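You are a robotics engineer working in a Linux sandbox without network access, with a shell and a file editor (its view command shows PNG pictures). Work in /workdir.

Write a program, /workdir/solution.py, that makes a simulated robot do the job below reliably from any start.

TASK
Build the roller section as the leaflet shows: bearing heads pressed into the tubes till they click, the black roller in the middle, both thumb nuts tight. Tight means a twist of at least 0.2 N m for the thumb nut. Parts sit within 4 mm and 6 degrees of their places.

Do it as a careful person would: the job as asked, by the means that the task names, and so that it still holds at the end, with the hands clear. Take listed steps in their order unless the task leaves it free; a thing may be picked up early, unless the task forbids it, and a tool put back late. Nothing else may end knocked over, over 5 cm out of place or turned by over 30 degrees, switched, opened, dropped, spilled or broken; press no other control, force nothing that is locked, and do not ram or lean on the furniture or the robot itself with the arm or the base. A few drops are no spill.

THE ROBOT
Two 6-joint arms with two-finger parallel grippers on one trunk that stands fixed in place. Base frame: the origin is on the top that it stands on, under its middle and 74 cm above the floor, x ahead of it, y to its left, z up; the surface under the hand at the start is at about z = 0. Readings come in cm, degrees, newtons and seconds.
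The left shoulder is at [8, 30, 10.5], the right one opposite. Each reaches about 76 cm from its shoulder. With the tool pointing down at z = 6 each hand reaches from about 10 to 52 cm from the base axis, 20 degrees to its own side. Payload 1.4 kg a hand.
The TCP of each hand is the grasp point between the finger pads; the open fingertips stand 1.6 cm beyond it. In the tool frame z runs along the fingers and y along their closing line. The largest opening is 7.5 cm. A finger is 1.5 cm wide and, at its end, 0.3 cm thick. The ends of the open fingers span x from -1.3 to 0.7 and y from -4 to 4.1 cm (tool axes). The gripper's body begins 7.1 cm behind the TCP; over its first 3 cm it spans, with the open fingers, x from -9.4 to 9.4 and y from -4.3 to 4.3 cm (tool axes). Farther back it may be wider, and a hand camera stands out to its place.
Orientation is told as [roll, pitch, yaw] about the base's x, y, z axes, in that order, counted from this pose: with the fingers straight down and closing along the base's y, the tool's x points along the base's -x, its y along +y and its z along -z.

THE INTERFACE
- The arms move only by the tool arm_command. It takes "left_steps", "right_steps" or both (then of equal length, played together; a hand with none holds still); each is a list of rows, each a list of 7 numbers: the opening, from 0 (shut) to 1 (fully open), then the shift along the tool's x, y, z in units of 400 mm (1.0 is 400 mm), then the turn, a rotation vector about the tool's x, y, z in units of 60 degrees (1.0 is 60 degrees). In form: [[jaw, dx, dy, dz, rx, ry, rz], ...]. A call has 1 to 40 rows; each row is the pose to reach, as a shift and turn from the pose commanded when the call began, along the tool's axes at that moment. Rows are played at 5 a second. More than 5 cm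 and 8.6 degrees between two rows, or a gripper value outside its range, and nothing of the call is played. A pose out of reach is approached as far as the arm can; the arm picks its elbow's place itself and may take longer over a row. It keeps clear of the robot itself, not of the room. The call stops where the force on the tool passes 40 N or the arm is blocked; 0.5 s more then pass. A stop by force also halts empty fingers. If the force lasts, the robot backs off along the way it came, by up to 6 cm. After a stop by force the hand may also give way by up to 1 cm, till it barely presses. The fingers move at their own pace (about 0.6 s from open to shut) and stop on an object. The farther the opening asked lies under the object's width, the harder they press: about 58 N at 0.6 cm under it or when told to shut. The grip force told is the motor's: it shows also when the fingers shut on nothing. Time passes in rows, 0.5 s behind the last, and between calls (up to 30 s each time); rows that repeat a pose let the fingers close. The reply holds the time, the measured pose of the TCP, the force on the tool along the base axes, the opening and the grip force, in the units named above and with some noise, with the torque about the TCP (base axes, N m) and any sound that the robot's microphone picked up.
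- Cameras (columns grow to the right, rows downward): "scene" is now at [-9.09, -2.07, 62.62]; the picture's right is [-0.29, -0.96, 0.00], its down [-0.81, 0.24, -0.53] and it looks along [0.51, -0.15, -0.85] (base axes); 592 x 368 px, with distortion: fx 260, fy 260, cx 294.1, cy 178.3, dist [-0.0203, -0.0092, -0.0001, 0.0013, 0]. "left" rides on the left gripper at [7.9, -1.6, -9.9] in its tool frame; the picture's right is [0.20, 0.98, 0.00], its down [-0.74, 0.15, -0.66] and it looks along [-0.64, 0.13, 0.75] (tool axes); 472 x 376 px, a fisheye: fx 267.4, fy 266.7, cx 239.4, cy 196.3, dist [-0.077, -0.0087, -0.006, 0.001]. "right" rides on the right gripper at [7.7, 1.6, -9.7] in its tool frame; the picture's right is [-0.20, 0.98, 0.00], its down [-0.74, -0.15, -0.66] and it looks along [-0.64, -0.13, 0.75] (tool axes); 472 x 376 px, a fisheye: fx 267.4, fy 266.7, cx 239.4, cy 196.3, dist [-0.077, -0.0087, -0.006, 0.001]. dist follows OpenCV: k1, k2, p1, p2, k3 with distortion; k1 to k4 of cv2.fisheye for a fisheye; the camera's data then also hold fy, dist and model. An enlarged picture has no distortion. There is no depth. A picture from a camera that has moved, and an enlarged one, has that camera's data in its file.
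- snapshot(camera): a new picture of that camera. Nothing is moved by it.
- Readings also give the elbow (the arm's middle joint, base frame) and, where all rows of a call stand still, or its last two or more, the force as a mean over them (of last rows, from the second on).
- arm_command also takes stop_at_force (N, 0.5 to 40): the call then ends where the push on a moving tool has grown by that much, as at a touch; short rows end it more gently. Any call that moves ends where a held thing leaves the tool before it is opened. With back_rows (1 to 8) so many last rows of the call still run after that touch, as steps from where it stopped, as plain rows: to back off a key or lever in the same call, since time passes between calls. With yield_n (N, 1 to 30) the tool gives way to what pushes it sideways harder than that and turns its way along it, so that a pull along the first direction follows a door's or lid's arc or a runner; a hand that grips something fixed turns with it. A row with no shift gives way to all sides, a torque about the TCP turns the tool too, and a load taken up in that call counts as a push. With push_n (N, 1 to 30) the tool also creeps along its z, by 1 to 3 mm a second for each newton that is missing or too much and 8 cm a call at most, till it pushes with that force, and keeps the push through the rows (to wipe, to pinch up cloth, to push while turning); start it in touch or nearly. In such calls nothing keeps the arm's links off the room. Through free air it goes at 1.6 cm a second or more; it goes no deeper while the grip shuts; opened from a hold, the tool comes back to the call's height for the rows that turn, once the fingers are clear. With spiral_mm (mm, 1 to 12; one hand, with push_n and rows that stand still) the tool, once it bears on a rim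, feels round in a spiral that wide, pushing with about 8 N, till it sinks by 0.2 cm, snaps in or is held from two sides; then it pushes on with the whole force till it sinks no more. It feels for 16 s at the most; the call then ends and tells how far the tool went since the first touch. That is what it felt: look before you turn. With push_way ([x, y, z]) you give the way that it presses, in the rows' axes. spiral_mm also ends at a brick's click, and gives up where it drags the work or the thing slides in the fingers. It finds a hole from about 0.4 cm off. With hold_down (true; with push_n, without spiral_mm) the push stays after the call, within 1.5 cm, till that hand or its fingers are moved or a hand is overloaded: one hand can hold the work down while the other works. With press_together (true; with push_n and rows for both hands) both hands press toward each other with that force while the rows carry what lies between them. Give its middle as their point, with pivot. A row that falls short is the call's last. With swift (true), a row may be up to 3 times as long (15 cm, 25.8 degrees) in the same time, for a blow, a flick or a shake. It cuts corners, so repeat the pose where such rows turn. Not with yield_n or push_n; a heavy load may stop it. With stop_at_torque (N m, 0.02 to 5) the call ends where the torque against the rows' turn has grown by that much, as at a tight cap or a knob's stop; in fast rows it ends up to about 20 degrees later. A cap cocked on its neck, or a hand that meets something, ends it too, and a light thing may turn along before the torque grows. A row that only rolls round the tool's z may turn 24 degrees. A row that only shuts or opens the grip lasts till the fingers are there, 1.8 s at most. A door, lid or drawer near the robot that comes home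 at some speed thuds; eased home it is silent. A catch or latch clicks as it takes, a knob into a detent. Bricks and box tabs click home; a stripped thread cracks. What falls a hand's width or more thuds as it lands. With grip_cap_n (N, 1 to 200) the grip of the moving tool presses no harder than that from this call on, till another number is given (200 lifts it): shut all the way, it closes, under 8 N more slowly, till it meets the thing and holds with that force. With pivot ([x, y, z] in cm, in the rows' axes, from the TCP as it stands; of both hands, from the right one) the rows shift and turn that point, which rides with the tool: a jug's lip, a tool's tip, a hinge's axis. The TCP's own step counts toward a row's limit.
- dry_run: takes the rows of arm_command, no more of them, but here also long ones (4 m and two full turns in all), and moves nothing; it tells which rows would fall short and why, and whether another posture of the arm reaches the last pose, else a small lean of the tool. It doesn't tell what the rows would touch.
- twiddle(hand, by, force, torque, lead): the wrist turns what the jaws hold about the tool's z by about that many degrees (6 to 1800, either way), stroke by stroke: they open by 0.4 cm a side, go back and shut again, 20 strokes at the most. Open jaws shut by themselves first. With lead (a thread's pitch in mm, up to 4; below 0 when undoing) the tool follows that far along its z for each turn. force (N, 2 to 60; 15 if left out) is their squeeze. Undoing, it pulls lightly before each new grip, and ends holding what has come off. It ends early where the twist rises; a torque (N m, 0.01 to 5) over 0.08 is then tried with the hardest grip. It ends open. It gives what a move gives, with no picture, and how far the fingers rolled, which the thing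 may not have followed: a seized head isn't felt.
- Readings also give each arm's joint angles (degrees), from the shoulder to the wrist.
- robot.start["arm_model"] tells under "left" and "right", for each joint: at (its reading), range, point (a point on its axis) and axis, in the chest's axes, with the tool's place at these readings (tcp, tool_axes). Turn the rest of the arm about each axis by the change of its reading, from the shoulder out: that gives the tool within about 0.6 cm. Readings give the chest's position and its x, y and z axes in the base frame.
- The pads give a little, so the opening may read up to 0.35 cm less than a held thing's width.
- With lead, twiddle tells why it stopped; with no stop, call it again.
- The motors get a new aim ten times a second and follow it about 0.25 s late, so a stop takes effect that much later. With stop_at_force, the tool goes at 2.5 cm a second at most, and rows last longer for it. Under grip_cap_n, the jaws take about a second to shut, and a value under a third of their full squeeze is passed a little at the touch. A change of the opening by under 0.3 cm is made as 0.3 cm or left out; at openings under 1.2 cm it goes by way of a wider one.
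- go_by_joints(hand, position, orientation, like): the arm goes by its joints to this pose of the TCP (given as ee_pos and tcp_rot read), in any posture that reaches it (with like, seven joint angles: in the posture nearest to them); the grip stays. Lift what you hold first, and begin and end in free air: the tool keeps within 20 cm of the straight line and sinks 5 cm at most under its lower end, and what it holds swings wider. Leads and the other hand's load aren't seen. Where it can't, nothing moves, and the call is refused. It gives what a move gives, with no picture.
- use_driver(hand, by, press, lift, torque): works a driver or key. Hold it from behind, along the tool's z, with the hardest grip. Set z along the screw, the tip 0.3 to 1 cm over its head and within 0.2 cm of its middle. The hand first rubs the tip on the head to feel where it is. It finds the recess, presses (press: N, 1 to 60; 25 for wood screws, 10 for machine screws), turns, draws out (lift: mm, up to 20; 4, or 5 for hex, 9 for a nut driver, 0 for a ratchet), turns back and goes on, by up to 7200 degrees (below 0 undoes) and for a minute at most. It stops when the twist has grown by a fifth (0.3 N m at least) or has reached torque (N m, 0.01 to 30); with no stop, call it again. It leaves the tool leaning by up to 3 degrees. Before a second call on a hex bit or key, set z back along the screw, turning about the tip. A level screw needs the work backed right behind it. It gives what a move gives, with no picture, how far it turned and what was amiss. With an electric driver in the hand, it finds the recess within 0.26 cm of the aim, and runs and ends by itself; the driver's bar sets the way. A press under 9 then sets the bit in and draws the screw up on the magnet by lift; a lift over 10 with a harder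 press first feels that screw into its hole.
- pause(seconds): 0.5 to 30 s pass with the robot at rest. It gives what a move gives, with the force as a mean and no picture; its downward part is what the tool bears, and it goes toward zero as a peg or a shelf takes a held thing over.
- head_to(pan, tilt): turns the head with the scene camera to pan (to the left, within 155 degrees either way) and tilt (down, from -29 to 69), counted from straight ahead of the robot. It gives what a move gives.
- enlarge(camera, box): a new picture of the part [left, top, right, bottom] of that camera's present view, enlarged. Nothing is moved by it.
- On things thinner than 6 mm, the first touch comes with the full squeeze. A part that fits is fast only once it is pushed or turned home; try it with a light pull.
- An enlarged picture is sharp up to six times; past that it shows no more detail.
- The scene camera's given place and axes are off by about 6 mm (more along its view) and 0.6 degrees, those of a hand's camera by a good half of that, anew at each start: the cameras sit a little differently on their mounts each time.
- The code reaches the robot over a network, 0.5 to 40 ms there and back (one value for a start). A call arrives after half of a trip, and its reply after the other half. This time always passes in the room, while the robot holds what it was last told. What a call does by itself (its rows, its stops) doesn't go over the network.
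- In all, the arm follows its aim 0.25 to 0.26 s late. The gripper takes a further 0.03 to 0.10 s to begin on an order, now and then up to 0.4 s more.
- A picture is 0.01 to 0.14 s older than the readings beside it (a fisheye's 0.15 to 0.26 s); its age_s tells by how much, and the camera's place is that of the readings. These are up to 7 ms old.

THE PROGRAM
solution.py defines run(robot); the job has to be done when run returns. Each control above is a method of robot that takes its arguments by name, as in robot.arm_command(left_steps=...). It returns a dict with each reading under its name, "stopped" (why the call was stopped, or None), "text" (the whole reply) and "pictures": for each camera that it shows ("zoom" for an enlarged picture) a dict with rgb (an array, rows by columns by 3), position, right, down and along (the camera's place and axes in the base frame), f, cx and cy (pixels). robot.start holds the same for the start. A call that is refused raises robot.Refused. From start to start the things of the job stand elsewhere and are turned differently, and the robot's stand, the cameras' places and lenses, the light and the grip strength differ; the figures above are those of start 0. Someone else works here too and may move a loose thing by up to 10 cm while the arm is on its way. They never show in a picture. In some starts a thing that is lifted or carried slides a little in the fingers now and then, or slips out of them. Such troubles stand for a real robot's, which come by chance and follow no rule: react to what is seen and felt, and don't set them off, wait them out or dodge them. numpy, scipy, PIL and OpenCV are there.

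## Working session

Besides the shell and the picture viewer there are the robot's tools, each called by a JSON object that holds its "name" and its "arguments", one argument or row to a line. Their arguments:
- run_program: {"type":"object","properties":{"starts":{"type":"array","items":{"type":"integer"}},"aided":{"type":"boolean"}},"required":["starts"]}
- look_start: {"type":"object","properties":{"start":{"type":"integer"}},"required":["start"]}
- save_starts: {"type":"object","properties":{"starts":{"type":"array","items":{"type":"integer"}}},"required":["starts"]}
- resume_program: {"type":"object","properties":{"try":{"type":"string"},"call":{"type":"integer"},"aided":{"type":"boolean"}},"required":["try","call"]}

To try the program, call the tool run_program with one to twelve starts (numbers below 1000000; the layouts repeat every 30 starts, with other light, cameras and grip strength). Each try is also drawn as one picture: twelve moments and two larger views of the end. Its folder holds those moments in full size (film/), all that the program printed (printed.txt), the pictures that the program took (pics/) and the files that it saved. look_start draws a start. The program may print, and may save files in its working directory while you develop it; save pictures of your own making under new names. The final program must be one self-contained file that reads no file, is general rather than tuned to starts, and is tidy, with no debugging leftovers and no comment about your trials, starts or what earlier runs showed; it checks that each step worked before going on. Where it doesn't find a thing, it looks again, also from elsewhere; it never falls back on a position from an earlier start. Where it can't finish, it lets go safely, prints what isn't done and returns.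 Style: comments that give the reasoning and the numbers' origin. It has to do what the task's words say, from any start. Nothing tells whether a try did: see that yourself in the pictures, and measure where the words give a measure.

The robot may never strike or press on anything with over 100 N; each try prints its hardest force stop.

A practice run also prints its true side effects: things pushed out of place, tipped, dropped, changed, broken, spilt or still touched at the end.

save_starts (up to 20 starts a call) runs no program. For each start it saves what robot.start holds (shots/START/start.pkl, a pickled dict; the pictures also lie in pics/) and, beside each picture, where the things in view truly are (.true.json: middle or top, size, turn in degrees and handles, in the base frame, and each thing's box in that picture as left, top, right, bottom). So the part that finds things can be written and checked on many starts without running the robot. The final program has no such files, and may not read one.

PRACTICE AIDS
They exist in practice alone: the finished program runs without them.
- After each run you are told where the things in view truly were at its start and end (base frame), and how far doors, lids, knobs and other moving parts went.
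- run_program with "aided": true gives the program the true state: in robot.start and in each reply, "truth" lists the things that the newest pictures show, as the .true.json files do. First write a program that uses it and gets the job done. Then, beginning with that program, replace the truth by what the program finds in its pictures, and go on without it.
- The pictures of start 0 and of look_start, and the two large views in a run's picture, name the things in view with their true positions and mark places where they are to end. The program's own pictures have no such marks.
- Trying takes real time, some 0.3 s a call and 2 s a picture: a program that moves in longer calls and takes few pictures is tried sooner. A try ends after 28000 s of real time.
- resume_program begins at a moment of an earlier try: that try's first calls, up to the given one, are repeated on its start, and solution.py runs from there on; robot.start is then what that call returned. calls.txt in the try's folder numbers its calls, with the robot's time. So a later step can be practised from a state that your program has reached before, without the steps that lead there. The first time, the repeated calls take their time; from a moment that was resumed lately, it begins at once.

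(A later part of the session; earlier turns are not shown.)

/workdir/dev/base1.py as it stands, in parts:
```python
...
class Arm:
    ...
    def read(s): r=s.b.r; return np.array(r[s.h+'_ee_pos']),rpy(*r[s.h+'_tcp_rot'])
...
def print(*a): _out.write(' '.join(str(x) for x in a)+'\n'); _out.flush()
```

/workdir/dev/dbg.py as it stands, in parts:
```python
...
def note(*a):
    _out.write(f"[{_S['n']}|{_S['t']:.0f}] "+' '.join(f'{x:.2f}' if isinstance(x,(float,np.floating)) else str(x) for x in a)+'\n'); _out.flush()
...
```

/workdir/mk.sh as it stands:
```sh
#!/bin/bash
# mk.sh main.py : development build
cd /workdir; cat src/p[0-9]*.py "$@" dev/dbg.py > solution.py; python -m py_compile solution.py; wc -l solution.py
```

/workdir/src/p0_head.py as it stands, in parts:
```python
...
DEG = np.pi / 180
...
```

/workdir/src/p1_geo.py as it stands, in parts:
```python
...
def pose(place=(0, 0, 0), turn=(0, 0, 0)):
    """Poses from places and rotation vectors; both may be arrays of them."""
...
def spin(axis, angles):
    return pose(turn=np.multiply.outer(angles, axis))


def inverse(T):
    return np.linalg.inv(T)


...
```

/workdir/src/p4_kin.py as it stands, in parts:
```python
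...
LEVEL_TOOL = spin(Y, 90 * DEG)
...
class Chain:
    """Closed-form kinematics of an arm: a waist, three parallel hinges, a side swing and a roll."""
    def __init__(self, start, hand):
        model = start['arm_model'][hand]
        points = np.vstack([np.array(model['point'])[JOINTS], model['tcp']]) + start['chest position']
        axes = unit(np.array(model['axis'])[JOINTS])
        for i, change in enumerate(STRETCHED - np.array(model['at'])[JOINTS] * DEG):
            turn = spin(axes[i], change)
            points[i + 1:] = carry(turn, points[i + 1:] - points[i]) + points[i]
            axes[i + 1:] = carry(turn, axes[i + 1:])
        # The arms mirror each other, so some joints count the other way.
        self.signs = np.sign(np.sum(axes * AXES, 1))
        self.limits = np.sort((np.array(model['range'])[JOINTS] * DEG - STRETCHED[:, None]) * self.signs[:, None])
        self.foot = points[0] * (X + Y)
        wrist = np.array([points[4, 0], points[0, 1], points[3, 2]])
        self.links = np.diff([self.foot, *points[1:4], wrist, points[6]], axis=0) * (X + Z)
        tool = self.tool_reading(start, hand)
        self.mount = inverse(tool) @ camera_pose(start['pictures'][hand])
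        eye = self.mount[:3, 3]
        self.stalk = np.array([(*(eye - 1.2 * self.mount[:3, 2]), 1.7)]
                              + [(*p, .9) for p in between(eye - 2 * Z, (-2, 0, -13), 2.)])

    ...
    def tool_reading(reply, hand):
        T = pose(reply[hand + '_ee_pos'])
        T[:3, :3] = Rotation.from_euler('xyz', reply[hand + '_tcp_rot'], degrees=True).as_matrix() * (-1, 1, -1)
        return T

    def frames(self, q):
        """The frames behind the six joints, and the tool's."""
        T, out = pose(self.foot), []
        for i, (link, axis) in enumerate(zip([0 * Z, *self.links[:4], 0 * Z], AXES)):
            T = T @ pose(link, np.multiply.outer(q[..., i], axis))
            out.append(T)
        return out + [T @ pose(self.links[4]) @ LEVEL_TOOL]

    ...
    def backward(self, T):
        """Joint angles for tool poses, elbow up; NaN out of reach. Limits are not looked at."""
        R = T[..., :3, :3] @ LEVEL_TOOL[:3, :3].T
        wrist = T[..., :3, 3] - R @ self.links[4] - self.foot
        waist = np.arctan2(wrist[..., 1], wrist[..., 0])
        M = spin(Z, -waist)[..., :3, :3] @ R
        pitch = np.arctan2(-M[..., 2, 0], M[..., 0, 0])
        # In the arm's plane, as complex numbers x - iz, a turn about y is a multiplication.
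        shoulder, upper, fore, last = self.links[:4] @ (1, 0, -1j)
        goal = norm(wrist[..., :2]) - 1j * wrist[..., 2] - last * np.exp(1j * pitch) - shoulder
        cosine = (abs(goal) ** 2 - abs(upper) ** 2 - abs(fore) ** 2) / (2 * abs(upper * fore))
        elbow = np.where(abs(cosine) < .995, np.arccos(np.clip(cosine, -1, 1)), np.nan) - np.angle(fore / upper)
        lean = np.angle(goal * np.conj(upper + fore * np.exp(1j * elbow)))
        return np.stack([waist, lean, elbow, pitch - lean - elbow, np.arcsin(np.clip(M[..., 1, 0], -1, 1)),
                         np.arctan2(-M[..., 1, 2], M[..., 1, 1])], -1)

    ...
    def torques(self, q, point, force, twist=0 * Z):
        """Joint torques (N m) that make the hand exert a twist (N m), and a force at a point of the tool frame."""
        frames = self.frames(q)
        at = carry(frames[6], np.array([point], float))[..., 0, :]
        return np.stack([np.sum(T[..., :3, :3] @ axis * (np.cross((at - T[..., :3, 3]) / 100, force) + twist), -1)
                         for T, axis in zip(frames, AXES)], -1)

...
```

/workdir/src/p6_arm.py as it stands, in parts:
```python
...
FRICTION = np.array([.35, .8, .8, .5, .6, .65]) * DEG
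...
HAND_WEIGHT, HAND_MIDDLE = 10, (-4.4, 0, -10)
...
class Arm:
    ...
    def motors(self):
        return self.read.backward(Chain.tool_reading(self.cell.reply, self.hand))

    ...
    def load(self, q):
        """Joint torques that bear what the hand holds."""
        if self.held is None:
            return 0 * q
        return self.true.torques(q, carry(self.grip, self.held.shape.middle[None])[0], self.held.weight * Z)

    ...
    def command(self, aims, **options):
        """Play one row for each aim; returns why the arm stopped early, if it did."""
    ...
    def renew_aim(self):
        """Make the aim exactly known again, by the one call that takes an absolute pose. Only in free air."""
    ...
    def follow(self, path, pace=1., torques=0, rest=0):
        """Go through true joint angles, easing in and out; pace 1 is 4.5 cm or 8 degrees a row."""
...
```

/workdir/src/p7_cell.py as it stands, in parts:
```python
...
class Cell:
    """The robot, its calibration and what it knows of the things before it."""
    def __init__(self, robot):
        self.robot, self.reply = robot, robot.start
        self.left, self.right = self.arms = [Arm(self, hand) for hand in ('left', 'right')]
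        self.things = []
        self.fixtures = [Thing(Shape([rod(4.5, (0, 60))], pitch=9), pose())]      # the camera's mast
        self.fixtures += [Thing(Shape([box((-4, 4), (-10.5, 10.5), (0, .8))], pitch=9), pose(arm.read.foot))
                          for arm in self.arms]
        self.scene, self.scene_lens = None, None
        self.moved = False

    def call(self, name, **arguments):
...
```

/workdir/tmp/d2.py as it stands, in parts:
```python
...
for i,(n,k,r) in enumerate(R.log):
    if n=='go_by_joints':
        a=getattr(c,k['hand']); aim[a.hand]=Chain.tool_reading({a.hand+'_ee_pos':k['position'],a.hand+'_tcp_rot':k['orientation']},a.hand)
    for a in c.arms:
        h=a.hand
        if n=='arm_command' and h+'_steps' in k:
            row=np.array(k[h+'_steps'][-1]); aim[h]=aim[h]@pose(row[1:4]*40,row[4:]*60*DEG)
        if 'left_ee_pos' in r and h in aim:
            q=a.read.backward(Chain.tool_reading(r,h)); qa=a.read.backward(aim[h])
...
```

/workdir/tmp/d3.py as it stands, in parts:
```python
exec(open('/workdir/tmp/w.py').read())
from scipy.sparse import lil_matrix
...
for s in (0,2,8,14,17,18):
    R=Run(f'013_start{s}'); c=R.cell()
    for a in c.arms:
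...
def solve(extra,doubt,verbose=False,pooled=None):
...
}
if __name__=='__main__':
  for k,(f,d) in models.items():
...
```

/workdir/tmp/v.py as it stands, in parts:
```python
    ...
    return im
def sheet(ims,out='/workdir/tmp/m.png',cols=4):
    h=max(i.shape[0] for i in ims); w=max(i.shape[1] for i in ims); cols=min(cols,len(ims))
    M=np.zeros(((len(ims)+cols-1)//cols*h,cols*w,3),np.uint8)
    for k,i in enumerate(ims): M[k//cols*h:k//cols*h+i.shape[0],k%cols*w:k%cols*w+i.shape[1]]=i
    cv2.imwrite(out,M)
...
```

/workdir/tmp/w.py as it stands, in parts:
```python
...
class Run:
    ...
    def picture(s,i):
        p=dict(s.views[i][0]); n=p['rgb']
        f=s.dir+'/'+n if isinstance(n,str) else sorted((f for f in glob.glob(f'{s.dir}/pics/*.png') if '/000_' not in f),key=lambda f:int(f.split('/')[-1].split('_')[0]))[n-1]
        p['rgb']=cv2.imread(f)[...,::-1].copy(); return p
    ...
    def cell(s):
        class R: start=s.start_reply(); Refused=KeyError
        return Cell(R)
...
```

```bash
cd /workdir; cat > tmp/d4.py <<'E'
src_=open('/workdir/tmp/d3.py').read(); exec(src_[:src_.index("if __name__")])
tl=lambda x:pose(turn=np.r_[x[:2],0]*DEG)
P=np.array([.17,.03,0,.04,.06,.06])*DEG; SG=np.array([0,.08,0,.45,.55,0])*DEG
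models={
 'tilt':(lambda x,M,W,t:(-W*P+t*SG,0,tl(x),0),[1,1]),
 'tilt+sag':(lambda x,M,W,t:(-W*P+t*(SG+x[2:8]*DEG),0,tl(x),0),[1,1]+[.01,.1,.1,.3,.3,1]),
 'tilt+play':(lambda x,M,W,t:(-W*(P+x[2:8]*DEG)+t*SG,0,tl(x),0),[1,1]+[.05]*6),
 'tilt+sign':(lambda x,M,W,t:(-W*P+t*(SG+x[2:8]*DEG)+np.tanh(t/.05)*x[8:14]*DEG,0,tl(x),0),[1,1]+[.01,.1,.1,.5,.5,1]+[.2]*6),
 'tilt+gain':(lambda x,M,W,t:(-W*P+t*SG+M*x[2:8]*.01,0,tl(x),0),[1,1]+[.3]*6),
 'tilt+links':(lambda x,M,W,t:(-W*P+t*SG,x[2:17].reshape(5,3),tl(x),0),[1,1]+[.1]*15),
 'tilt+scale':(lambda x,M,W,t:(-W*P+t*SG,0,tl(x),x[2]*.01),[1,1,1]),
}
for k,(f,d) in models.items():
    o,t=solve(f,np.array(d)); print(k,t.mean(0).round(3)); 
    print('   mean',o[:,15:].mean(0)); print('   sd  ',o[:,15:].std(0))
    if k=='tilt': print(np.c_[o[:,:6]/DEG,o[:,6:12],o[:,12:15]/DEG,o[:,15:],t[:,0]])
E
python tmp/d4.py
```

```text
tilt [ 0.76 88.04  0.05  0.15]
   mean [-0.02 -0.97]
   sd   [0.18 0.3 ]
[[-0.52  0.59  0.14 -3.26  2.21 -1.65 -0.94 -0.6   0.34  0.18 -0.17  0.32 -0.1  -0.08 -0.14  0.02 -0.88  0.78]
 [-0.83  0.93  0.21  4.8   1.85 -2.28  2.37 -0.39 -0.48 -0.15 -0.1  -1.23  0.08  0.04  0.01 -0.23 -1.54  1.13]
 [ 0.11  0.24  0.12  0.97  1.95  3.13  0.85 -0.75 -0.03 -0.01 -0.32  0.51  0.16 -0.12 -0.03  0.13 -0.82  0.72]
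 [ 0.47  0.43  0.43 -1.76  0.76 -0.62  0.56 -0.52  0.11  0.55 -0.02  0.4   0.18 -0.11 -0.21 -0.31 -1.18  0.67]
 [-0.88  0.42  0.    1.65  2.3   4.42  0.54 -0.13 -0.22 -0.13 -0.6  -0.41  0.   -0.01  0.12  0.08 -1.05  0.63]
 [ 0.24  0.42 -0.23  2.12 -1.05  2.63  0.57  0.03 -0.37  0.02 -0.03 -0.84 -0.17 -0.29 -0.2  -0.11 -1.09  0.74]
 [ 0.34  0.54 -0.39  0.28 -1.12 -2.21  0.29  0.08 -0.02 -0.24  0.12  0.1   0.11 -0.03 -0.03  0.28 -0.77  0.71]
 [ 0.24  0.4   0.12 -2.06 -0.45 -5.12 -0.48 -0.09 -0.11  0.03 -0.39  0.15 -0.41  0.05 -0.09  0.03 -1.21  0.75]
 [-0.37 -0.    0.3   0.18  1.85  0.18  0.24 -0.41 -0.03 -0.1   0.14 -0.22 -0.    0.24  0.23 -0.1  -0.74  0.65]
 [ 0.56  0.56 -0.31 -3.87 -1.77  0.31 -1.69 -0.29  0.21  0.15 -0.17  0.   -0.06 -0.16 -0.16 -0.11 -0.85  1.04]
 [-0.27 -0.09 -0.56  3.03  1.76 -0.71  0.48 -0.65 -0.21  0.29 -0.05  0.58 -0.43 -0.1  -0.16  0.27 -0.33  0.66]
 [ 0.51  0.9  -0.53 -0.6  -0.42 -0.95 -0.46 -0.7   0.05  0.24  0.22 -0.2  -0.49  0.09  0.02 -0.23 -1.2   0.67]]
tilt+sag [ 0.73 89.78  0.05  0.15]
   mean [-0.02 -0.99  0.    0.01  0.   -0.05  0.05 -0.  ]
   sd   [0.18 0.33 0.   0.03 0.03 0.09 0.12 0.  ]
tilt+play [ 0.71 90.39  0.05  0.15]
   mean [-0.03 -0.98 -0.01 -0.    0.   -0.01  0.    0.  ]
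   sd   [0.19 0.3  0.02 0.02 0.02 0.02 0.02 0.02]
tilt+sign [ 0.64 88.06  0.04  0.15]
   mean [-0.03 -1.01  0.    0.01 -0.02 -0.11 -0.17 -0.   -0.    0.01  0.    0.1   0.11 -0.  ]
   sd   [0.15 0.32 0.   0.03 0.03 0.05 0.1  0.   0.   0.01 0.01 0.04 0.04 0.  ]
tilt+gain [ 0.71 91.65  0.05  0.15]
   mean [-0.02 -1.    0.08  0.08 -0.01  0.03 -0.06 -0.03]
   sd   [0.16 0.32 0.05 0.06 0.11 0.1  0.08 0.03]
tilt+links [ 0.72 91.03  0.05  0.15]
   mean [-0.03 -0.98 -0.03 -0.01 -0.    0.01 -0.01 -0.03  0.01 -0.01  0.    0.02 -0.01  0.01  0.    0.   -0.  ]
   sd   [0.17 0.3  0.03 0.01 0.   0.01 0.01 0.03 0.04 0.01 0.01 0.04 0.01 0.02 0.01 0.01 0.01]
tilt+scale [ 0.75 89.24  0.05  0.15]
   mean [-0.02 -0.97  0.01]
   sd   [0.18 0.3  0.16]
```

```bash
cd /workdir; cat > tmp/d5.py <<'E'
exec(open('/workdir/tmp/w.py').read())
seg=[]
for s in (0,2,8,14,17,18):
  R=Run(f'013_start{s}'); c=R.cell(); aim={}; prev={}
  for i,(n,k,r) in enumerate(R.log):
    if n=='go_by_joints':
        a=getattr(c,k['hand']); aim[a.hand]=Chain.tool_reading({a.hand+'_ee_pos':k['position'],a.hand+'_tcp_rot':k['orientation']},a.hand)
    if 'left_ee_pos' not in r: continue
    for a in c.arms:
        h=a.hand
        if h not in aim: continue
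        A0=aim[h]; rows=None
        if n=='arm_command' and h+'_steps' in k:
            rows=np.array(k[h+'_steps']); P=A0@pose(rows[:,1:4]*40,rows[:,4:]*60*DEG); aim[h]=P[-1]
        q=a.read.backward(Chain.tool_reading(r,h))
        if h in prev:
            q0,t0,last=prev[h]
            if rows is not None: seg.append(dict(s=s,h=h,i=i,q0=q0,q=q,aims=a.read.backward(np.concatenate([A0[None],P])),dt=r['time_s']-t0,tq=a.read.torques(q,HAND_MIDDLE,-HAND_WEIGHT*Z)))
            elif n=='pause' and last==i-1: seg.append(dict(s=s,h=h,i=i,q0=q0,q=q,aims=a.read.backward(A0[None]),dt=r['time_s']-t0,tq=a.read.torques(q,HAND_MIDDLE,-HAND_WEIGHT*Z)))
        prev[h]=(q,r['time_s'],i if rows is not None else -5)
pickle.dump(seg,open('tmp/seg.pkl','wb'))
import matplotlib; matplotlib.use('Agg'); import matplotlib.pyplot as plt
fig,ax=plt.subplots(2,6,figsize=(18,8))
P=[g for g in seg if len(g['aims'])==1]
for j in range(6):
    ax[0,j].scatter([(g['aims'][0,j]-g['q0'][j])/DEG for g in P],[(g['q'][j]-g['q0'][j])/DEG for g in P],s=6,c=[g['s']+(g['h']=='left')*3 for g in P],cmap='tab20'); ax[0,j].grid()
    ax[1,j].scatter([g['tq'][j] for g in P],[(g['aims'][0,j]-g['q'][j])/DEG for g in P],s=6,c=[g['s']+(g['h']=='left')*3 for g in P],cmap='tab20'); ax[1,j].grid()
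plt.tight_layout(); plt.savefig('tmp/m.png',dpi=85)
print(np.percentile([g['dt'] for g in P],[5,50,95])); print(np.percentile([g['dt']-.2*(len(g['aims'])-1) for g in seg if len(g['aims'])==3],[5,50,95]))
E
python tmp/d5.py
```

```text
Traceback (most recent call last):
  File "/workdir/tmp/d5.py", line 22, in <module>
    import matplotlib; matplotlib.use('Agg'); import matplotlib.pyplot as plt
    ^^^^^^^^^^^^^^^^^
ModuleNotFoundError: No module named 'matplotlib'
```

```bash
cd /workdir; cat > tmp/d6.py <<'E'
import pickle,numpy as np
from scipy.optimize import least_squares
np.set_printoptions(precision=3,suppress=True,linewidth=200)
DEG=np.pi/180
seg=pickle.load(open('/workdir/tmp/seg.pkl','rb'))
S=[g for g in seg if len(g['aims'])<=4]
print(len(S),np.percentile([g['dt']-.2*(len(g['aims'])-1) for g in S if len(g['aims'])==3],[5,50,95]),np.percentile([g['dt'] for g in S if len(g['aims'])==1],[5,50,95]))
N=75; dt=.02
T=np.array([g['dt'] for g in S]); n=np.array([len(g['aims'])-1 for g in S]); ok=T<1.5; S=[g for g,o in zip(S,ok) if o]; T=T[ok]; n=n[ok]
A=np.array([np.vstack([g['aims']]+[g['aims'][-1:]]*(5-len(g['aims']))) for g in S])/DEG; Q0=np.array([g['q0'] for g in S])/DEG; Q=np.array([g['q'] for g in S])/DEG; TQ=np.array([g['tq'] for g in S])
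keys=[(g['s'],g['h']) for g in S]; U=sorted(set(keys)); K=np.array([U.index(k) for k in keys])
def sim(j,f,tau,d,bias,creep):
    q=Q0[:,j].copy(); t0=np.where(n>0,T-.5-.2*n,0)
    for k in range(N):
        t=(k+.5)*T/N; u=np.clip((t-t0-d)/.2,0,3.999); i=u.astype(int); a=A[np.arange(len(S)),i,j]*(1-u+i)+A[np.arange(len(S)),i+1,j]*(u-i)
        e=a-q+bias; q+=(e-np.clip(e,-f,f)*(1-creep))/tau*T/N
    return q
for j in range(6):
    r=least_squares(lambda x:sim(j,x[0]+x[5]*abs(TQ[:,j]),x[1],x[2],x[3]+x[6]*TQ[:,j],x[4])-Q[:,j],[.5,.3,.1,0,.02,0,0],loss='soft_l1',f_scale=.1); print(j,'f tau d bias creep f/tq b/tq',r.x,r.fun.std().round(3),np.abs(Q-Q0)[:,j].std().round(3))
    x0=r.x
    r=least_squares(lambda x:sim(j,x[3:15][K]+x0[5]*abs(TQ[:,j]),x[0],x[1],x[15:][K]+x0[6]*TQ[:,j],x[2])-Q[:,j],np.r_[x0[[1,2,4]],[x0[0]]*12,[x0[3]]*12],loss='soft_l1',f_scale=.1); print('  ',r.x[:3],r.fun.std().round(3),'\n   f',r.x[3:15].round(2),'\n   b',r.x[15:].round(2))
E
python tmp/d6.py
```

```text
641 [0.5 0.5 0.7] [1.  1.  1.1]
0 f tau d bias creep f/tq b/tq [ 0.432  0.015 -0.471 -0.018  0.001  0.     0.   ] 0.137 0.367
   [ 0.019 -0.481  0.002] 0.13 
   f [0.43 0.44 0.48 0.53 0.4  0.38 0.48 0.37 0.43 0.44 0.39 0.37] 
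   b [-0.09 -0.05  0.06 -0.08 -0.05  0.03 -0.01 -0.01  0.   -0.02 -0.01 -0.02]
1 f tau d bias creep f/tq b/tq [-0.176  0.245 -0.49   0.033  0.01   0.408  0.029] 0.174 0.546
   [ 0.229 -2.341  0.008] 0.166 
   f [-0.28 -0.16 -0.11 -0.14 -0.23 -0.21 -0.12 -0.1  -0.17 -0.14 -0.25 -0.18] 
   b [ 0.05  0.14 -0.1  -0.01  0.01  0.04 -0.01 -0.02  0.    0.11  0.04  0.08]
2 f tau d bias creep f/tq b/tq [ 0.69   0.445 -1.349 -0.096  0.035  0.106  0.074] 0.185 0.377
   [ 0.486 -1.457  0.031] 0.172 
   f [0.85 0.49 0.54 0.77 0.56 0.7  0.74 0.54 0.67 0.86 0.74 0.66] 
   b [ 0.16 -0.1  -0.08  0.02 -0.05 -0.09 -0.12 -0.1  -0.19 -0.06 -0.14 -0.02]
3 f tau d bias creep f/tq b/tq [ 0.604  0.367 -0.578  0.001  0.047  0.429  0.041] 0.204 0.434
   [ 0.459 -0.431  0.041] 0.19 
   f [0.58 0.38 0.46 0.55 0.54 0.65 0.66 0.45 0.59 0.48 0.51 0.58] 
   b [-0.03  0.03 -0.01 -0.13  0.    0.01  0.01  0.02  0.06  0.05  0.11 -0.32]
4 f tau d bias creep f/tq b/tq [ 0.514  0.432 -0.43   0.007  0.042  0.878  0.228] 0.143 0.421
   [ 0.395 -0.351  0.035] 0.133 
   f [0.39 0.52 0.48 0.58 0.59 0.48 0.46 0.41 0.6  0.55 0.56 0.56] 
   b [ 0.04  0.02 -0.07 -0.03  0.    0.    0.02  0.04 -0.02  0.06 -0.02  0.  ]
5 f tau d bias creep f/tq b/tq [  0.652   0.427  -0.16   -0.018   0.087  66.505 110.587] 0.205 0.487
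   [ 0.41  -0.113  0.076] 0.198 
   f [0.53 0.69 0.66 0.68 0.55 0.76 0.66 0.6  0.7  0.59 0.67 0.65] 
   b [-0.1  -0.09  0.03 -0.09 -0.04 -0.03  0.04 -0.02  0.02 -0.02 -0.02  0.08]
```

```bash
cd /workdir; cat > dev/x2.py <<'E'


def run(robot):
    c=Cell(robot); a=c.right; a.renew_aim()
    G=pose((30,-15,16))@spin(Z,30*DEG)@spin(Y,165*DEG); q=a.true.backward(G); note(q/DEG)
    a.follow(np.array([a.q(),q])); base=a.aim.copy()
    def rd(tag): note(tag,'aim',(a.aim-base)/DEG,'q',(a.motors()-base)/DEG)
    rd('arrive')
    for i in range(4): c.call('pause',seconds=.5); rd('pause')
    for sgn,n in ((1,8),(-1,16),(1,8)):
        for i in range(n): a.command(np.array([a.aim+sgn*.25*DEG])); rd('step')
        for i in range(2): c.call('pause',seconds=.5); rd('pause')
    for amp,per in ((1,1),(1,2),(1.6,1),(1.6,2),(2.5,1)):
        for sgn in (1,-1):
            a.command(np.array([base+sgn*2*DEG]*3)); a.command(np.array([base]*3)); rd('back')
            k=np.arange(12); w=(-1.)**(k//per)*np.linspace(amp,.6,12)
            a.command(np.vstack([base+np.outer(w,FRICTION),base])); rd(f'dither {amp} {per}'); c.call('pause',seconds=.5); rd('pause')
E
./mk.sh dev/x2.py
```

```text
1145 solution.py
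```

{"name": "run_program", "arguments": {
  "starts": [0]
}}

```text
start 0: the program ran to its end; ended at 89 s after 79 calls; force stops 0; side effects: none; picture: runs/014_start0/film.png
truly, at the start (base frame, cm): roller frame middle [39.2, -6.9, 4.4], turned -92.0 degrees; steel roller tube middle [45.9, 14.6, 3.7], turned 2.0 degrees; rubber roller tube middle [29.9, 14.0, 3.7], turned 2.0 degrees; steel roller tube middle [37.9, 14.3, 3.7], turned 2.0 degrees; side guide middle [29.4, -40.9, 2.4], turned 98.0 degrees; side guide middle [37.9, -50.7, 2.1], turned 113.0 degrees; bearing head middle [48.0, -22.8, 3.1], turned -136.0 degrees; bearing head middle [48.1, -34.1, 3.1], turned -168.0 degrees; bearing head middle [39.2, -24.6, 3.1], turned -107.0 degrees; bearing head middle [38.0, -33.5, 3.1], turned 90.0 degrees; bearing head middle [30.0, -25.7, 3.1], turned 90.0 degrees; bearing head middle [30.0, -33.5, 3.1], turned 90.0 degrees; thumb nut middle [28.9, 34.0, 1.2], turned -170.0 degrees; thumb nut middle [30.1, 24.5, 2.1], turned 92.0 degrees; bearing board middle [37.5, -35.5, 0.6], turned -90.0 degrees; tube board middle [37.3, 19.8, 1.8], turned -88.0 degrees
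truly, at the end (base frame, cm): roller frame middle [39.2, -6.9, 4.4], turned -92.0 degrees; steel roller tube middle [45.9, 14.6, 3.7], turned 2.0 degrees; rubber roller tube middle [29.9, 14.0, 3.7], turned 2.0 degrees; steel roller tube middle [37.9, 14.3, 3.7], turned 2.0 degrees; side guide middle [29.4, -40.9, 2.4], turned 98.0 degrees; side guide middle [37.9, -50.7, 2.1], turned 113.0 degrees; bearing head middle [48.0, -22.8, 3.1], turned -136.0 degrees; bearing head middle [48.1, -34.1, 3.1], turned -168.0 degrees; bearing head middle [39.2, -24.6, 3.1], turned -107.0 degrees; bearing head middle [38.0, -33.5, 3.1], turned 90.0 degrees; bearing head middle [30.0, -25.7, 3.1], turned 90.0 degrees; bearing head middle [30.0, -33.5, 3.1], turned 90.0 degrees; thumb nut middle [28.9, 34.0, 1.2], turned -170.0 degrees; thumb nut middle [30.1, 24.5, 2.1], turned 92.0 degrees; tube board middle [37.3, 19.8, 1.8], turned -88.0 degrees; orange wiper middle [35.2, 45.7, 1.9], its own corners [[25.3, 43.6, 2.6], [26.5, 51.3, 0.1], [45.1, 55.6, 0.1], [32.3, 41.2, 1.0]], 28% lying open
^^^^^^^^^^^
  File "solution.py", line 769, in command
    reply = self.cell.call('arm_command', **{self.hand + '_steps': rows.tolist()}, **options)
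  File "solution.py", line 956, in call
    reply = getattr(self.robot, name)(**arguments)
  File "solution.py", line 1114, in f
    try: r=getattr(s._r,name)(**k)
           ~~~~~~~~~~~~~~~~~~^^^^^
           ~~~~~~~~~~~~^^
Refused: row 2 steps farther than a row can; nothing moved
```

```bash
cd /workdir; cat runs/014_start0/out.txt; head -20 runs/014_start0/calls.txt
```

```text
[1|1] [31.98 -1.42  7.31 69.12 -0.51  1.91]
[2|2] arrive aim [0. 0. 0. 0. 0. 0.] q [-0.45  1.13 -0.96  1.06  0.63 -0.02]
[3|4] pause aim [0. 0. 0. 0. 0. 0.] q [-0.4   1.13 -0.93  0.64  0.49  0.02]
[4|4] pause aim [0. 0. 0. 0. 0. 0.] q [-0.4   1.13 -0.91  0.61  0.49  0.02]
[5|6] pause aim [0. 0. 0. 0. 0. 0.] q [-0.41  1.1  -0.88  0.61  0.5   0.01]
[6|6] pause aim [0. 0. 0. 0. 0. 0.] q [-0.41  1.1  -0.88  0.61  0.5   0.01]
[7|7] step aim [0.25 0.25 0.25 0.25 0.25 0.25] q [-0.25  1.11 -0.45  0.66  0.63 -0.03]
[8|8] step aim [0.5 0.5 0.5 0.5 0.5 0.5] q [ 0.06  1.12 -0.45  0.66  0.6   0.08]
[9|9] step aim [0.75 0.75 0.75 0.75 0.75 0.75] q [0.38 1.09 0.2  0.63 0.73 0.11]
[10|9] step aim [1. 1. 1. 1. 1. 1.] q [0.55 1.15 0.23 0.64 0.82 0.18]
[11|10] step aim [1.25 1.25 1.25 1.25 1.25 1.25] q [0.84 1.04 0.5  0.77 0.82 0.67]
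[12|11] step aim [1.5 1.5 1.5 1.5 1.5 1.5] q [1.02 1.15 0.63 0.92 1.03 0.75]
[13|12] step aim [1.75 1.75 1.75 1.75 1.75 1.75] q [1.67 1.18 1.01 1.2  1.08 1.19]
[14|12] step aim [2. 2. 2. 2. 2. 2.] q [1.6  1.43 1.39 1.56 1.42 1.33]
[15|13] pause aim [2. 2. 2. 2. 2. 2.] q [1.67 1.48 1.42 1.67 1.42 1.41]
[16|14] pause aim [2. 2. 2. 2. 2. 2.] q [1.67 1.55 1.35 1.77 1.43 1.41]
[17|15] step aim [1.75 1.75 1.75 1.75 1.75 1.75] q [1.63 1.54 1.32 1.82 1.34 1.37]
[18|16] step aim [1.5 1.5 1.5 1.5 1.5 1.5] q [1.44 1.56 1.3  1.82 1.35 1.28]
[19|16] step aim [1.25 1.25 1.25 1.25 1.25 1.25] q [1.33 1.47 1.3  1.82 1.25 1.27]
[20|17] step aim [1. 1. 1. 1. 1. 1.] q [1.17 1.47 1.34 1.67 1.25 1.22]
[21|18] step aim [0.75 0.75 0.75 0.75 0.75 0.75] q [0.93 1.41 1.29 1.39 1.13 1.17]
[22|19] step aim [0.5 0.5 0.5 0.5 0.5 0.5] q [0.68 1.48 1.09 1.22 1.12 1.12]
[23|19] step aim [0.25 0.25 0.25 0.25 0.25 0.25] q [0.58 1.45 0.94 1.01 0.88 0.71]
[24|20] step aim [ 0.  0.  0. -0.  0. -0.] q [0.54 0.91 0.65 0.67 0.49 0.76]
[25|21] step aim [-0.25 -0.25 -0.25 -0.25 -0.25 -0.25] q [0.26 0.96 0.52 0.56 0.32 0.58]
[26|22] step aim [-0.5 -0.5 -0.5 -0.5 -0.5 -0.5] q [-0.02  0.48  0.43  0.13  0.13  0.29]
[27|22] step aim [-0.75 -0.75 -0.75 -0.75 -0.75 -0.75] q [-0.18  0.36  0.18  0.03 -0.32  0.03]
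[28|23] step aim [-1. -1. -1. -1. -1. -1.] q [-0.56  0.18 -0.29 -0.32 -0.5  -0.25]
[29|24] step aim [-1.25 -1.25 -1.25 -1.25 -1.25 -1.25] q [-0.82  0.03 -0.57 -0.37 -0.77 -0.41]
[30|24] step aim [-1.5 -1.5 -1.5 -1.5 -1.5 -1.5] q [-1.12 -0.73 -0.47 -0.92 -0.96 -0.61]
[31|25] step aim [-1.75 -1.75 -1.75 -1.75 -1.75 -1.75] q [-1.3  -1.   -0.76 -1.15 -1.31 -0.88]
[32|26] step aim [-2. -2. -2. -2. -2. -2.] q [-1.65 -0.96 -1.41 -1.16 -1.34 -1.13]
[33|27] pause aim [-2. -2. -2. -2. -2. -2.] q [-1.65 -1.   -1.54 -1.18 -1.41 -1.23]
[34|28] pause aim [-2. -2. -2. -2. -2. -2.] q [-1.68 -0.99 -1.58 -1.16 -1.41 -1.25]
[35|29] step aim [-1.75 -1.75 -1.75 -1.75 -1.75 -1.75] q [-1.61 -1.06 -1.54 -1.43 -1.34 -1.19]
[36|29] step aim [-1.5 -1.5 -1.5 -1.5 -1.5 -1.5] q [-1.43 -1.04 -1.44 -1.55 -1.33 -1.21]
[37|30] step aim [-1.25 -1.25 -1.25 -1.25 -1.25 -1.25] q [-1.36 -1.06 -1.42 -1.54 -1.25 -1.14]
[38|31] step aim [-1. -1. -1. -1. -1. -1.] q [-1.28 -1.06 -1.42 -1.45 -1.14 -1.16]
[39|32] step aim [-0.75 -0.75 -0.75 -0.75 -0.75 -0.75] q [-1.   -1.02 -1.36 -1.24 -1.16 -1.08]
[40|32] step aim [-0.5 -0.5 -0.5 -0.5 -0.5 -0.5] q [-0.74 -1.03 -1.31 -0.99 -1.1  -0.93]
[41|33] step aim [-0.25 -0.25 -0.25 -0.25 -0.25 -0.25] q [-0.57 -0.82 -1.11 -0.8  -0.74 -0.76]
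[42|34] step aim [ 0.  0. -0. -0.  0.  0.] q [-0.3  -0.24 -0.92 -0.17 -0.67 -0.48]
[43|35] pause aim [ 0.  0. -0. -0.  0.  0.] q [-0.33 -0.28 -0.86 -0.19 -0.56 -0.52]
[44|36] pause aim [ 0.  0. -0. -0.  0.  0.] q [-0.33 -0.28 -0.83 -0.22 -0.56 -0.52]
[46|38] back aim [-0.  0. -0.  0.  0. -0.] q [0.29 1.34 0.36 0.94 0.6  0.42]
[47|41] dither 1 1 aim [-0.  0. -0.  0.  0. -0.] q [0.15 0.69 0.13 0.42 0.35 0.27]
[48|42] pause aim [-0.  0. -0.  0.  0. -0.] q [0.15 0.69 0.1  0.44 0.35 0.27]
[50|44] back aim [-0.  0. -0.  0.  0. -0.] q [-0.37 -0.9  -0.45 -0.78 -0.68 -0.57]
[51|48] dither 1 1 aim [-0.  0. -0.  0.  0. -0.] q [-0.35 -0.06 -0.4   0.02 -0.32 -0.52]
[52|48] pause aim [-0.  0. -0.  0.  0. -0.] q [-0.34 -0.08 -0.39  0.03 -0.32 -0.51]
[54|51] back aim [-0.  0. -0.  0.  0. -0.] q [0.46 1.28 0.76 0.39 0.5  0.78]
[55|54] dither 1 2 aim [-0.  0. -0.  0.  0. -0.] q [0.23 0.16 0.11 0.08 0.16 0.43]
[56|55] pause aim [-0.  0. -0.  0.  0. -0.] q [0.21 0.15 0.1  0.1  0.16 0.41]
[58|57] back aim [-0.  0. -0.  0.  0. -0.] q [-0.42 -0.44 -1.11 -0.18 -0.46 -0.89]
[59|60] dither 1 2 aim [-0.  0. -0.  0.  0. -0.] q [-0.17  0.16 -0.28  0.28 -0.19 -0.15]
[60|61] pause aim [-0.  0. -0.  0.  0. -0.] q [-0.17  0.16 -0.26  0.26 -0.19 -0.15]
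[62|64] back aim [-0.  0. -0.  0.  0. -0.] q [0.36 1.06 0.73 0.63 0.69 0.39]
[63|67] dither 1.6 1 aim [-0.  0. -0.  0.  0. -0.] q [0.08 0.71 0.23 0.2  0.36 0.2 ]
[64|68] pause aim [-0.  0. -0.  0.  0. -0.] q [0.07 0.73 0.18 0.22 0.37 0.19]
[66|70] back aim [-0.  0. -0.  0.  0. -0.] q [-0.42 -0.44 -0.96 -0.83 -0.54 -0.71]
[67|73] dither 1.6 1 aim [-0.  0. -0.  0.  0. -0.] q [-0.23  0.34 -0.34 -0.04 -0.23 -0.41]
[68|74] pause aim [-0.  0. -0.  0.  0. -0.] q [-0.23  0.34 -0.32 -0.06 -0.23 -0.41]
[70|76] back aim [-0.  0. -0.  0.  0. -0.] q [0.22 0.65 1.04 0.35 0.48 0.73]
[71|79] dither 1.6 2 aim [-0.  0. -0.  0.  0. -0.] q [-0.05 -0.01  0.13  0.02  0.2  -0.13]
[72|80] pause aim [-0.  0. -0.  0.  0. -0.] q [-0.05 -0.01  0.13  0.02  0.2  -0.13]
[74|83] back aim [-0.  0. -0.  0.  0. -0.] q [-0.34 -0.87 -0.58 -0.37 -0.75 -0.62]
[75|86] dither 1.6 2 aim [-0.  0. -0.  0.  0. -0.] q [-0.14  0.34 -0.1   0.13 -0.15  0.08]
[76|87] pause aim [-0.  0. -0.  0.  0. -0.] q [-0.14  0.34 -0.1   0.13 -0.15  0.08]
[78|89] back aim [-0.  0. -0.  0.  0. -0.] q [0.17 0.8  0.47 0.35 0.64 0.39]
[79|89] REFUSED arm_command row 2 steps farther than a row can; nothing moved
[79|89] Traceback (most recent call last):
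  File "solution.py", line 1142, in run
    try: _run(_Proxy(robot))
         ~~~~^^^^^^^^^^^^^^^
  File "solution.py", line 1102, in run
    a.command(np.vstack([base+np.outer(w,FRICTION),base])); rd(f'dither {amp} {per}'); c.call('pause',seconds=.5); rd('pause')
    ~~~~~~~~~^^^^^^^^^^^^^^^^^^^^^^^^^^^^^^^^^^^^^^^^^^^^^
  File "solution.py", line 769, in command
    reply = self.cell.call('arm_command', **{self.hand + '_steps': rows.tolist()}, **options)
  File "solution.py", line 956, in call
    reply = getattr(self.robot, name)(**arguments)
  File "solution.py", line 1114, in f
    try: r=getattr(s._r,name)(**k)
           ~~~~~~~~~~~~~~~~~~^^^^^
           ~~~~~~~~~~~~^^
Refused: row 2 steps farther than a row can; nothing moved

[79|89] real 50.76 cpu 1.19
1 0.8 s go_by_joints
2 2.5 s arm_command
3 3.5 s pause
4 4.5 s pause
5 5.5 s pause
6 6.5 s pause
7 7.2 s arm_command
8 8.0 s arm_command
9 8.7 s arm_command
10 9.4 s arm_command
11 10.1 s arm_command
12 10.8 s arm_command
13 11.6 s arm_command
14 12.3 s arm_command
15 13.3 s pause
16 14.3 s pause
17 15.0 s arm_command
18 15.7 s arm_command
19 16.5 s arm_command
20 17.2 s arm_command
```

```bash
cd /workdir; cat > tmp/d7.py <<'E'
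exec(open('/workdir/tmp/w.py').read())
ims=[]
for a in sys.argv[1:]:
    s,idx=a.split(':'); R=Run(f'013_start{s}'); Zs=[i for i,v in enumerate(R.views) if i>32]
    for k in idx.split(','):
        p=R.picture(Zs[int(k)]); im=p['rgb'][...,::-1].copy(); cv2.putText(im,f"{s}:{k} f{p['f']:.0f}",(3,12),0,.45,(255,0,255),1); ims.append(im)
sheet(ims,cols=3)
E
python tmp/d7.py 0:0,1,6,7 2:0,6,7 8:0,6 
```

```text
(no output)
```

View /workdir/tmp/m.png

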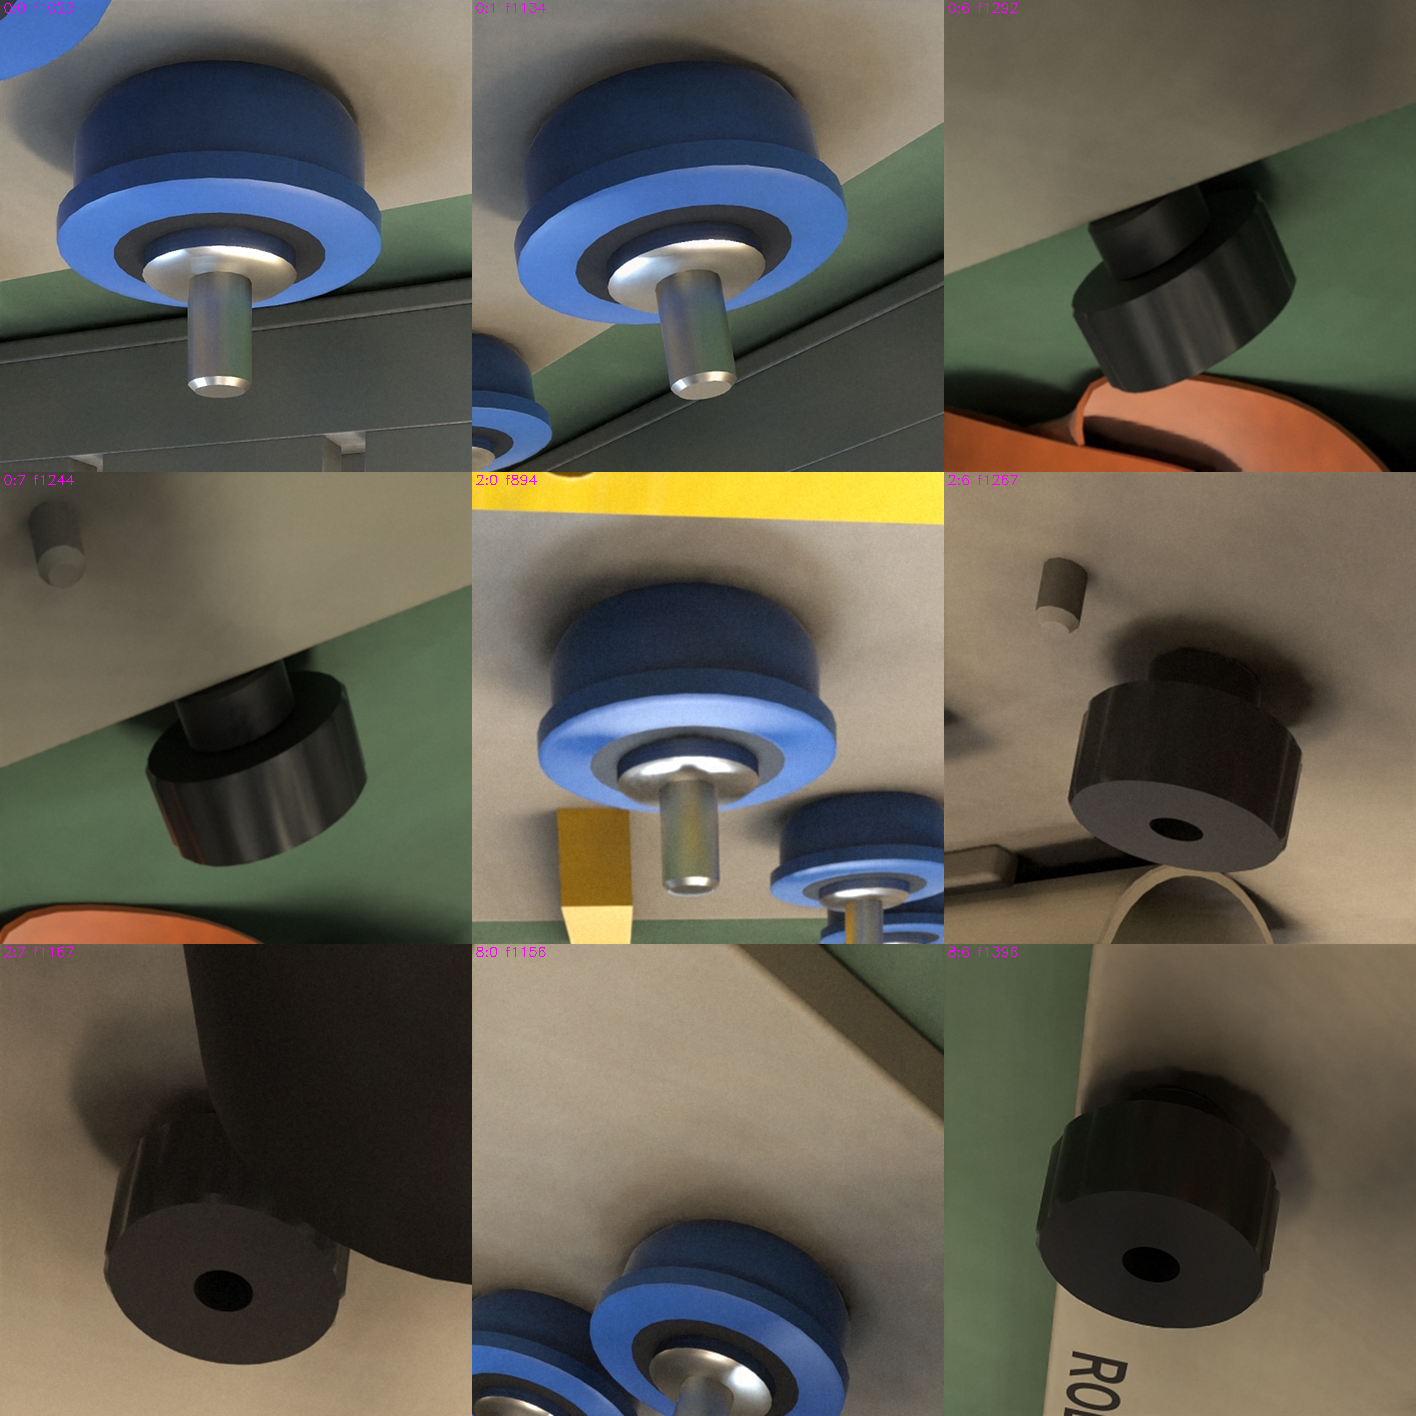

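```bash
cd /workdir; python - <<'E'
s=open('src/p4_kin.py').read()
s=s.replace("""        self.foot = points[0] * (X + Y)
""","""        self.foot = pose(points[0] * (X + Y))
""").replace("np.diff([self.foot, *points[1:4]","np.diff([self.foot[:3, 3], *points[1:4]")
s=s.replace("T, out = pose(self.foot), []","T, out = self.foot, []")
s=s.replace("""        R = T[..., :3, :3] @ LEVEL_TOOL[:3, :3].T
        wrist = T[..., :3, 3] - R @ self.links[4] - self.foot
""","""        T = inverse(self.foot) @ T
        R = T[..., :3, :3] @ LEVEL_TOOL[:3, :3].T
        wrist = T[..., :3, 3] - R @ self.links[4]
""")
open('src/p4_kin.py','w').write(s)
s=open('src/p7_cell.py').read()
s=s.replace("pose(arm.read.foot))","arm.read.foot)")
open('src/p7_cell.py','w').write(s)
E
python - <<'E'
import json
for t in json.load(open('/workdir/shots/2/pics/000_scene.true.json'))['things']: print({k:v for k,v in t.items() if k!='box'})
E
cat > tmp/d8.py <<'E'
exec(open('/workdir/tmp/w.py').read())
ims=[]
R=Run('013_start2')
for k in (3,4,9,10,12,13):
    p=R.picture(33+k); ims.append(p['rgb'][...,::-1].copy())
sheet(ims,cols=3)
E
python tmp/d8.py
```

```text
{'name': 'roller frame', 'centre': [38.6, -9.0, 4.4], 'size': [18.0, 22.5, 8.7], 'yaw': -90.0, 'tilt': 0, 'foot_top_z': [0.0, 8.7]}
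{'name': 'steel roller tube', 'centre': [45.7, 14.3, 3.7], 'size': [5.0, 5.0, 13.0], 'yaw': -2.0, 'tilt': 90, 'foot_top_z': [1.0, 6.4]}
{'name': 'rubber roller tube', 'centre': [29.7, 15.0, 3.7], 'size': [5.0, 5.0, 13.0], 'yaw': -2.0, 'tilt': 90, 'foot_top_z': [1.0, 6.4]}
{'name': 'steel roller tube', 'centre': [37.7, 14.7, 3.7], 'size': [5.0, 5.0, 13.0], 'yaw': -2.0, 'tilt': 90, 'foot_top_z': [1.0, 6.4]}
{'name': 'side guide', 'centre': [48.5, -40.6, 2.4], 'size': [1.8, 22.5, 2.4], 'yaw': -90.0, 'tilt': 0, 'foot_top_z': [1.2, 3.6]}
{'name': 'side guide', 'centre': [23.3, -36.8, 1.2], 'size': [1.8, 22.5, 2.4], 'yaw': 0.0, 'tilt': 0, 'foot_top_z': [0.0, 2.4]}
{'name': 'bearing head', 'centre': [48.4, -22.9, 3.1], 'size': [5.0, 5.0, 3.8], 'yaw': 91.0, 'tilt': 0, 'foot_top_z': [1.2, 5.1]}
{'name': 'bearing head', 'centre': [45.5, -30.4, 3.1], 'size': [5.0, 5.0, 3.8], 'yaw': -96.0, 'tilt': 0, 'foot_top_z': [1.2, 5.1]}
{'name': 'bearing head', 'centre': [38.0, -25.7, 3.1], 'size': [5.0, 5.0, 3.8], 'yaw': 90.0, 'tilt': 0, 'foot_top_z': [1.2, 5.1]}
{'name': 'bearing head', 'centre': [38.0, -33.5, 3.1], 'size': [5.0, 5.0, 3.8], 'yaw': 90.0, 'tilt': 0, 'foot_top_z': [1.2, 5.1]}
{'name': 'bearing head', 'centre': [30.0, -25.7, 3.1], 'size': [5.0, 5.0, 3.8], 'yaw': 90.0, 'tilt': 0, 'foot_top_z': [1.2, 5.1]}
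{'name': 'bearing head', 'centre': [29.6, -38.9, 3.1], 'size': [5.0, 5.0, 3.8], 'yaw': -141.0, 'tilt': 0, 'foot_top_z': [1.2, 5.1]}
{'name': 'thumb nut', 'centre': [40.6, 37.9, 0.9], 'size': [2.7, 2.7, 1.8], 'yaw': 106.0, 'tilt': 180, 'foot_top_z': [0.0, 1.8]}
{'name': 'thumb nut', 'centre': [33.1, 25.3, 2.1], 'size': [2.7, 2.7, 1.8], 'yaw': 84.0, 'tilt': 0, 'foot_top_z': [1.2, 3.0]}
{'name': 'bearing board', 'centre': [37.5, -35.5, 0.6], 'size': [27.0, 26.0, 1.2], 'yaw': -90.0, 'tilt': 0, 'foot_top_z': [0.0, 1.2]}
{'name': 'tube board', 'centre': [37.6, 20.2, 1.8], 'size': [27.0, 26.0, 3.6], 'yaw': -92.0, 'tilt': 0, 'foot_top_z': [0.0, 3.6]}
```

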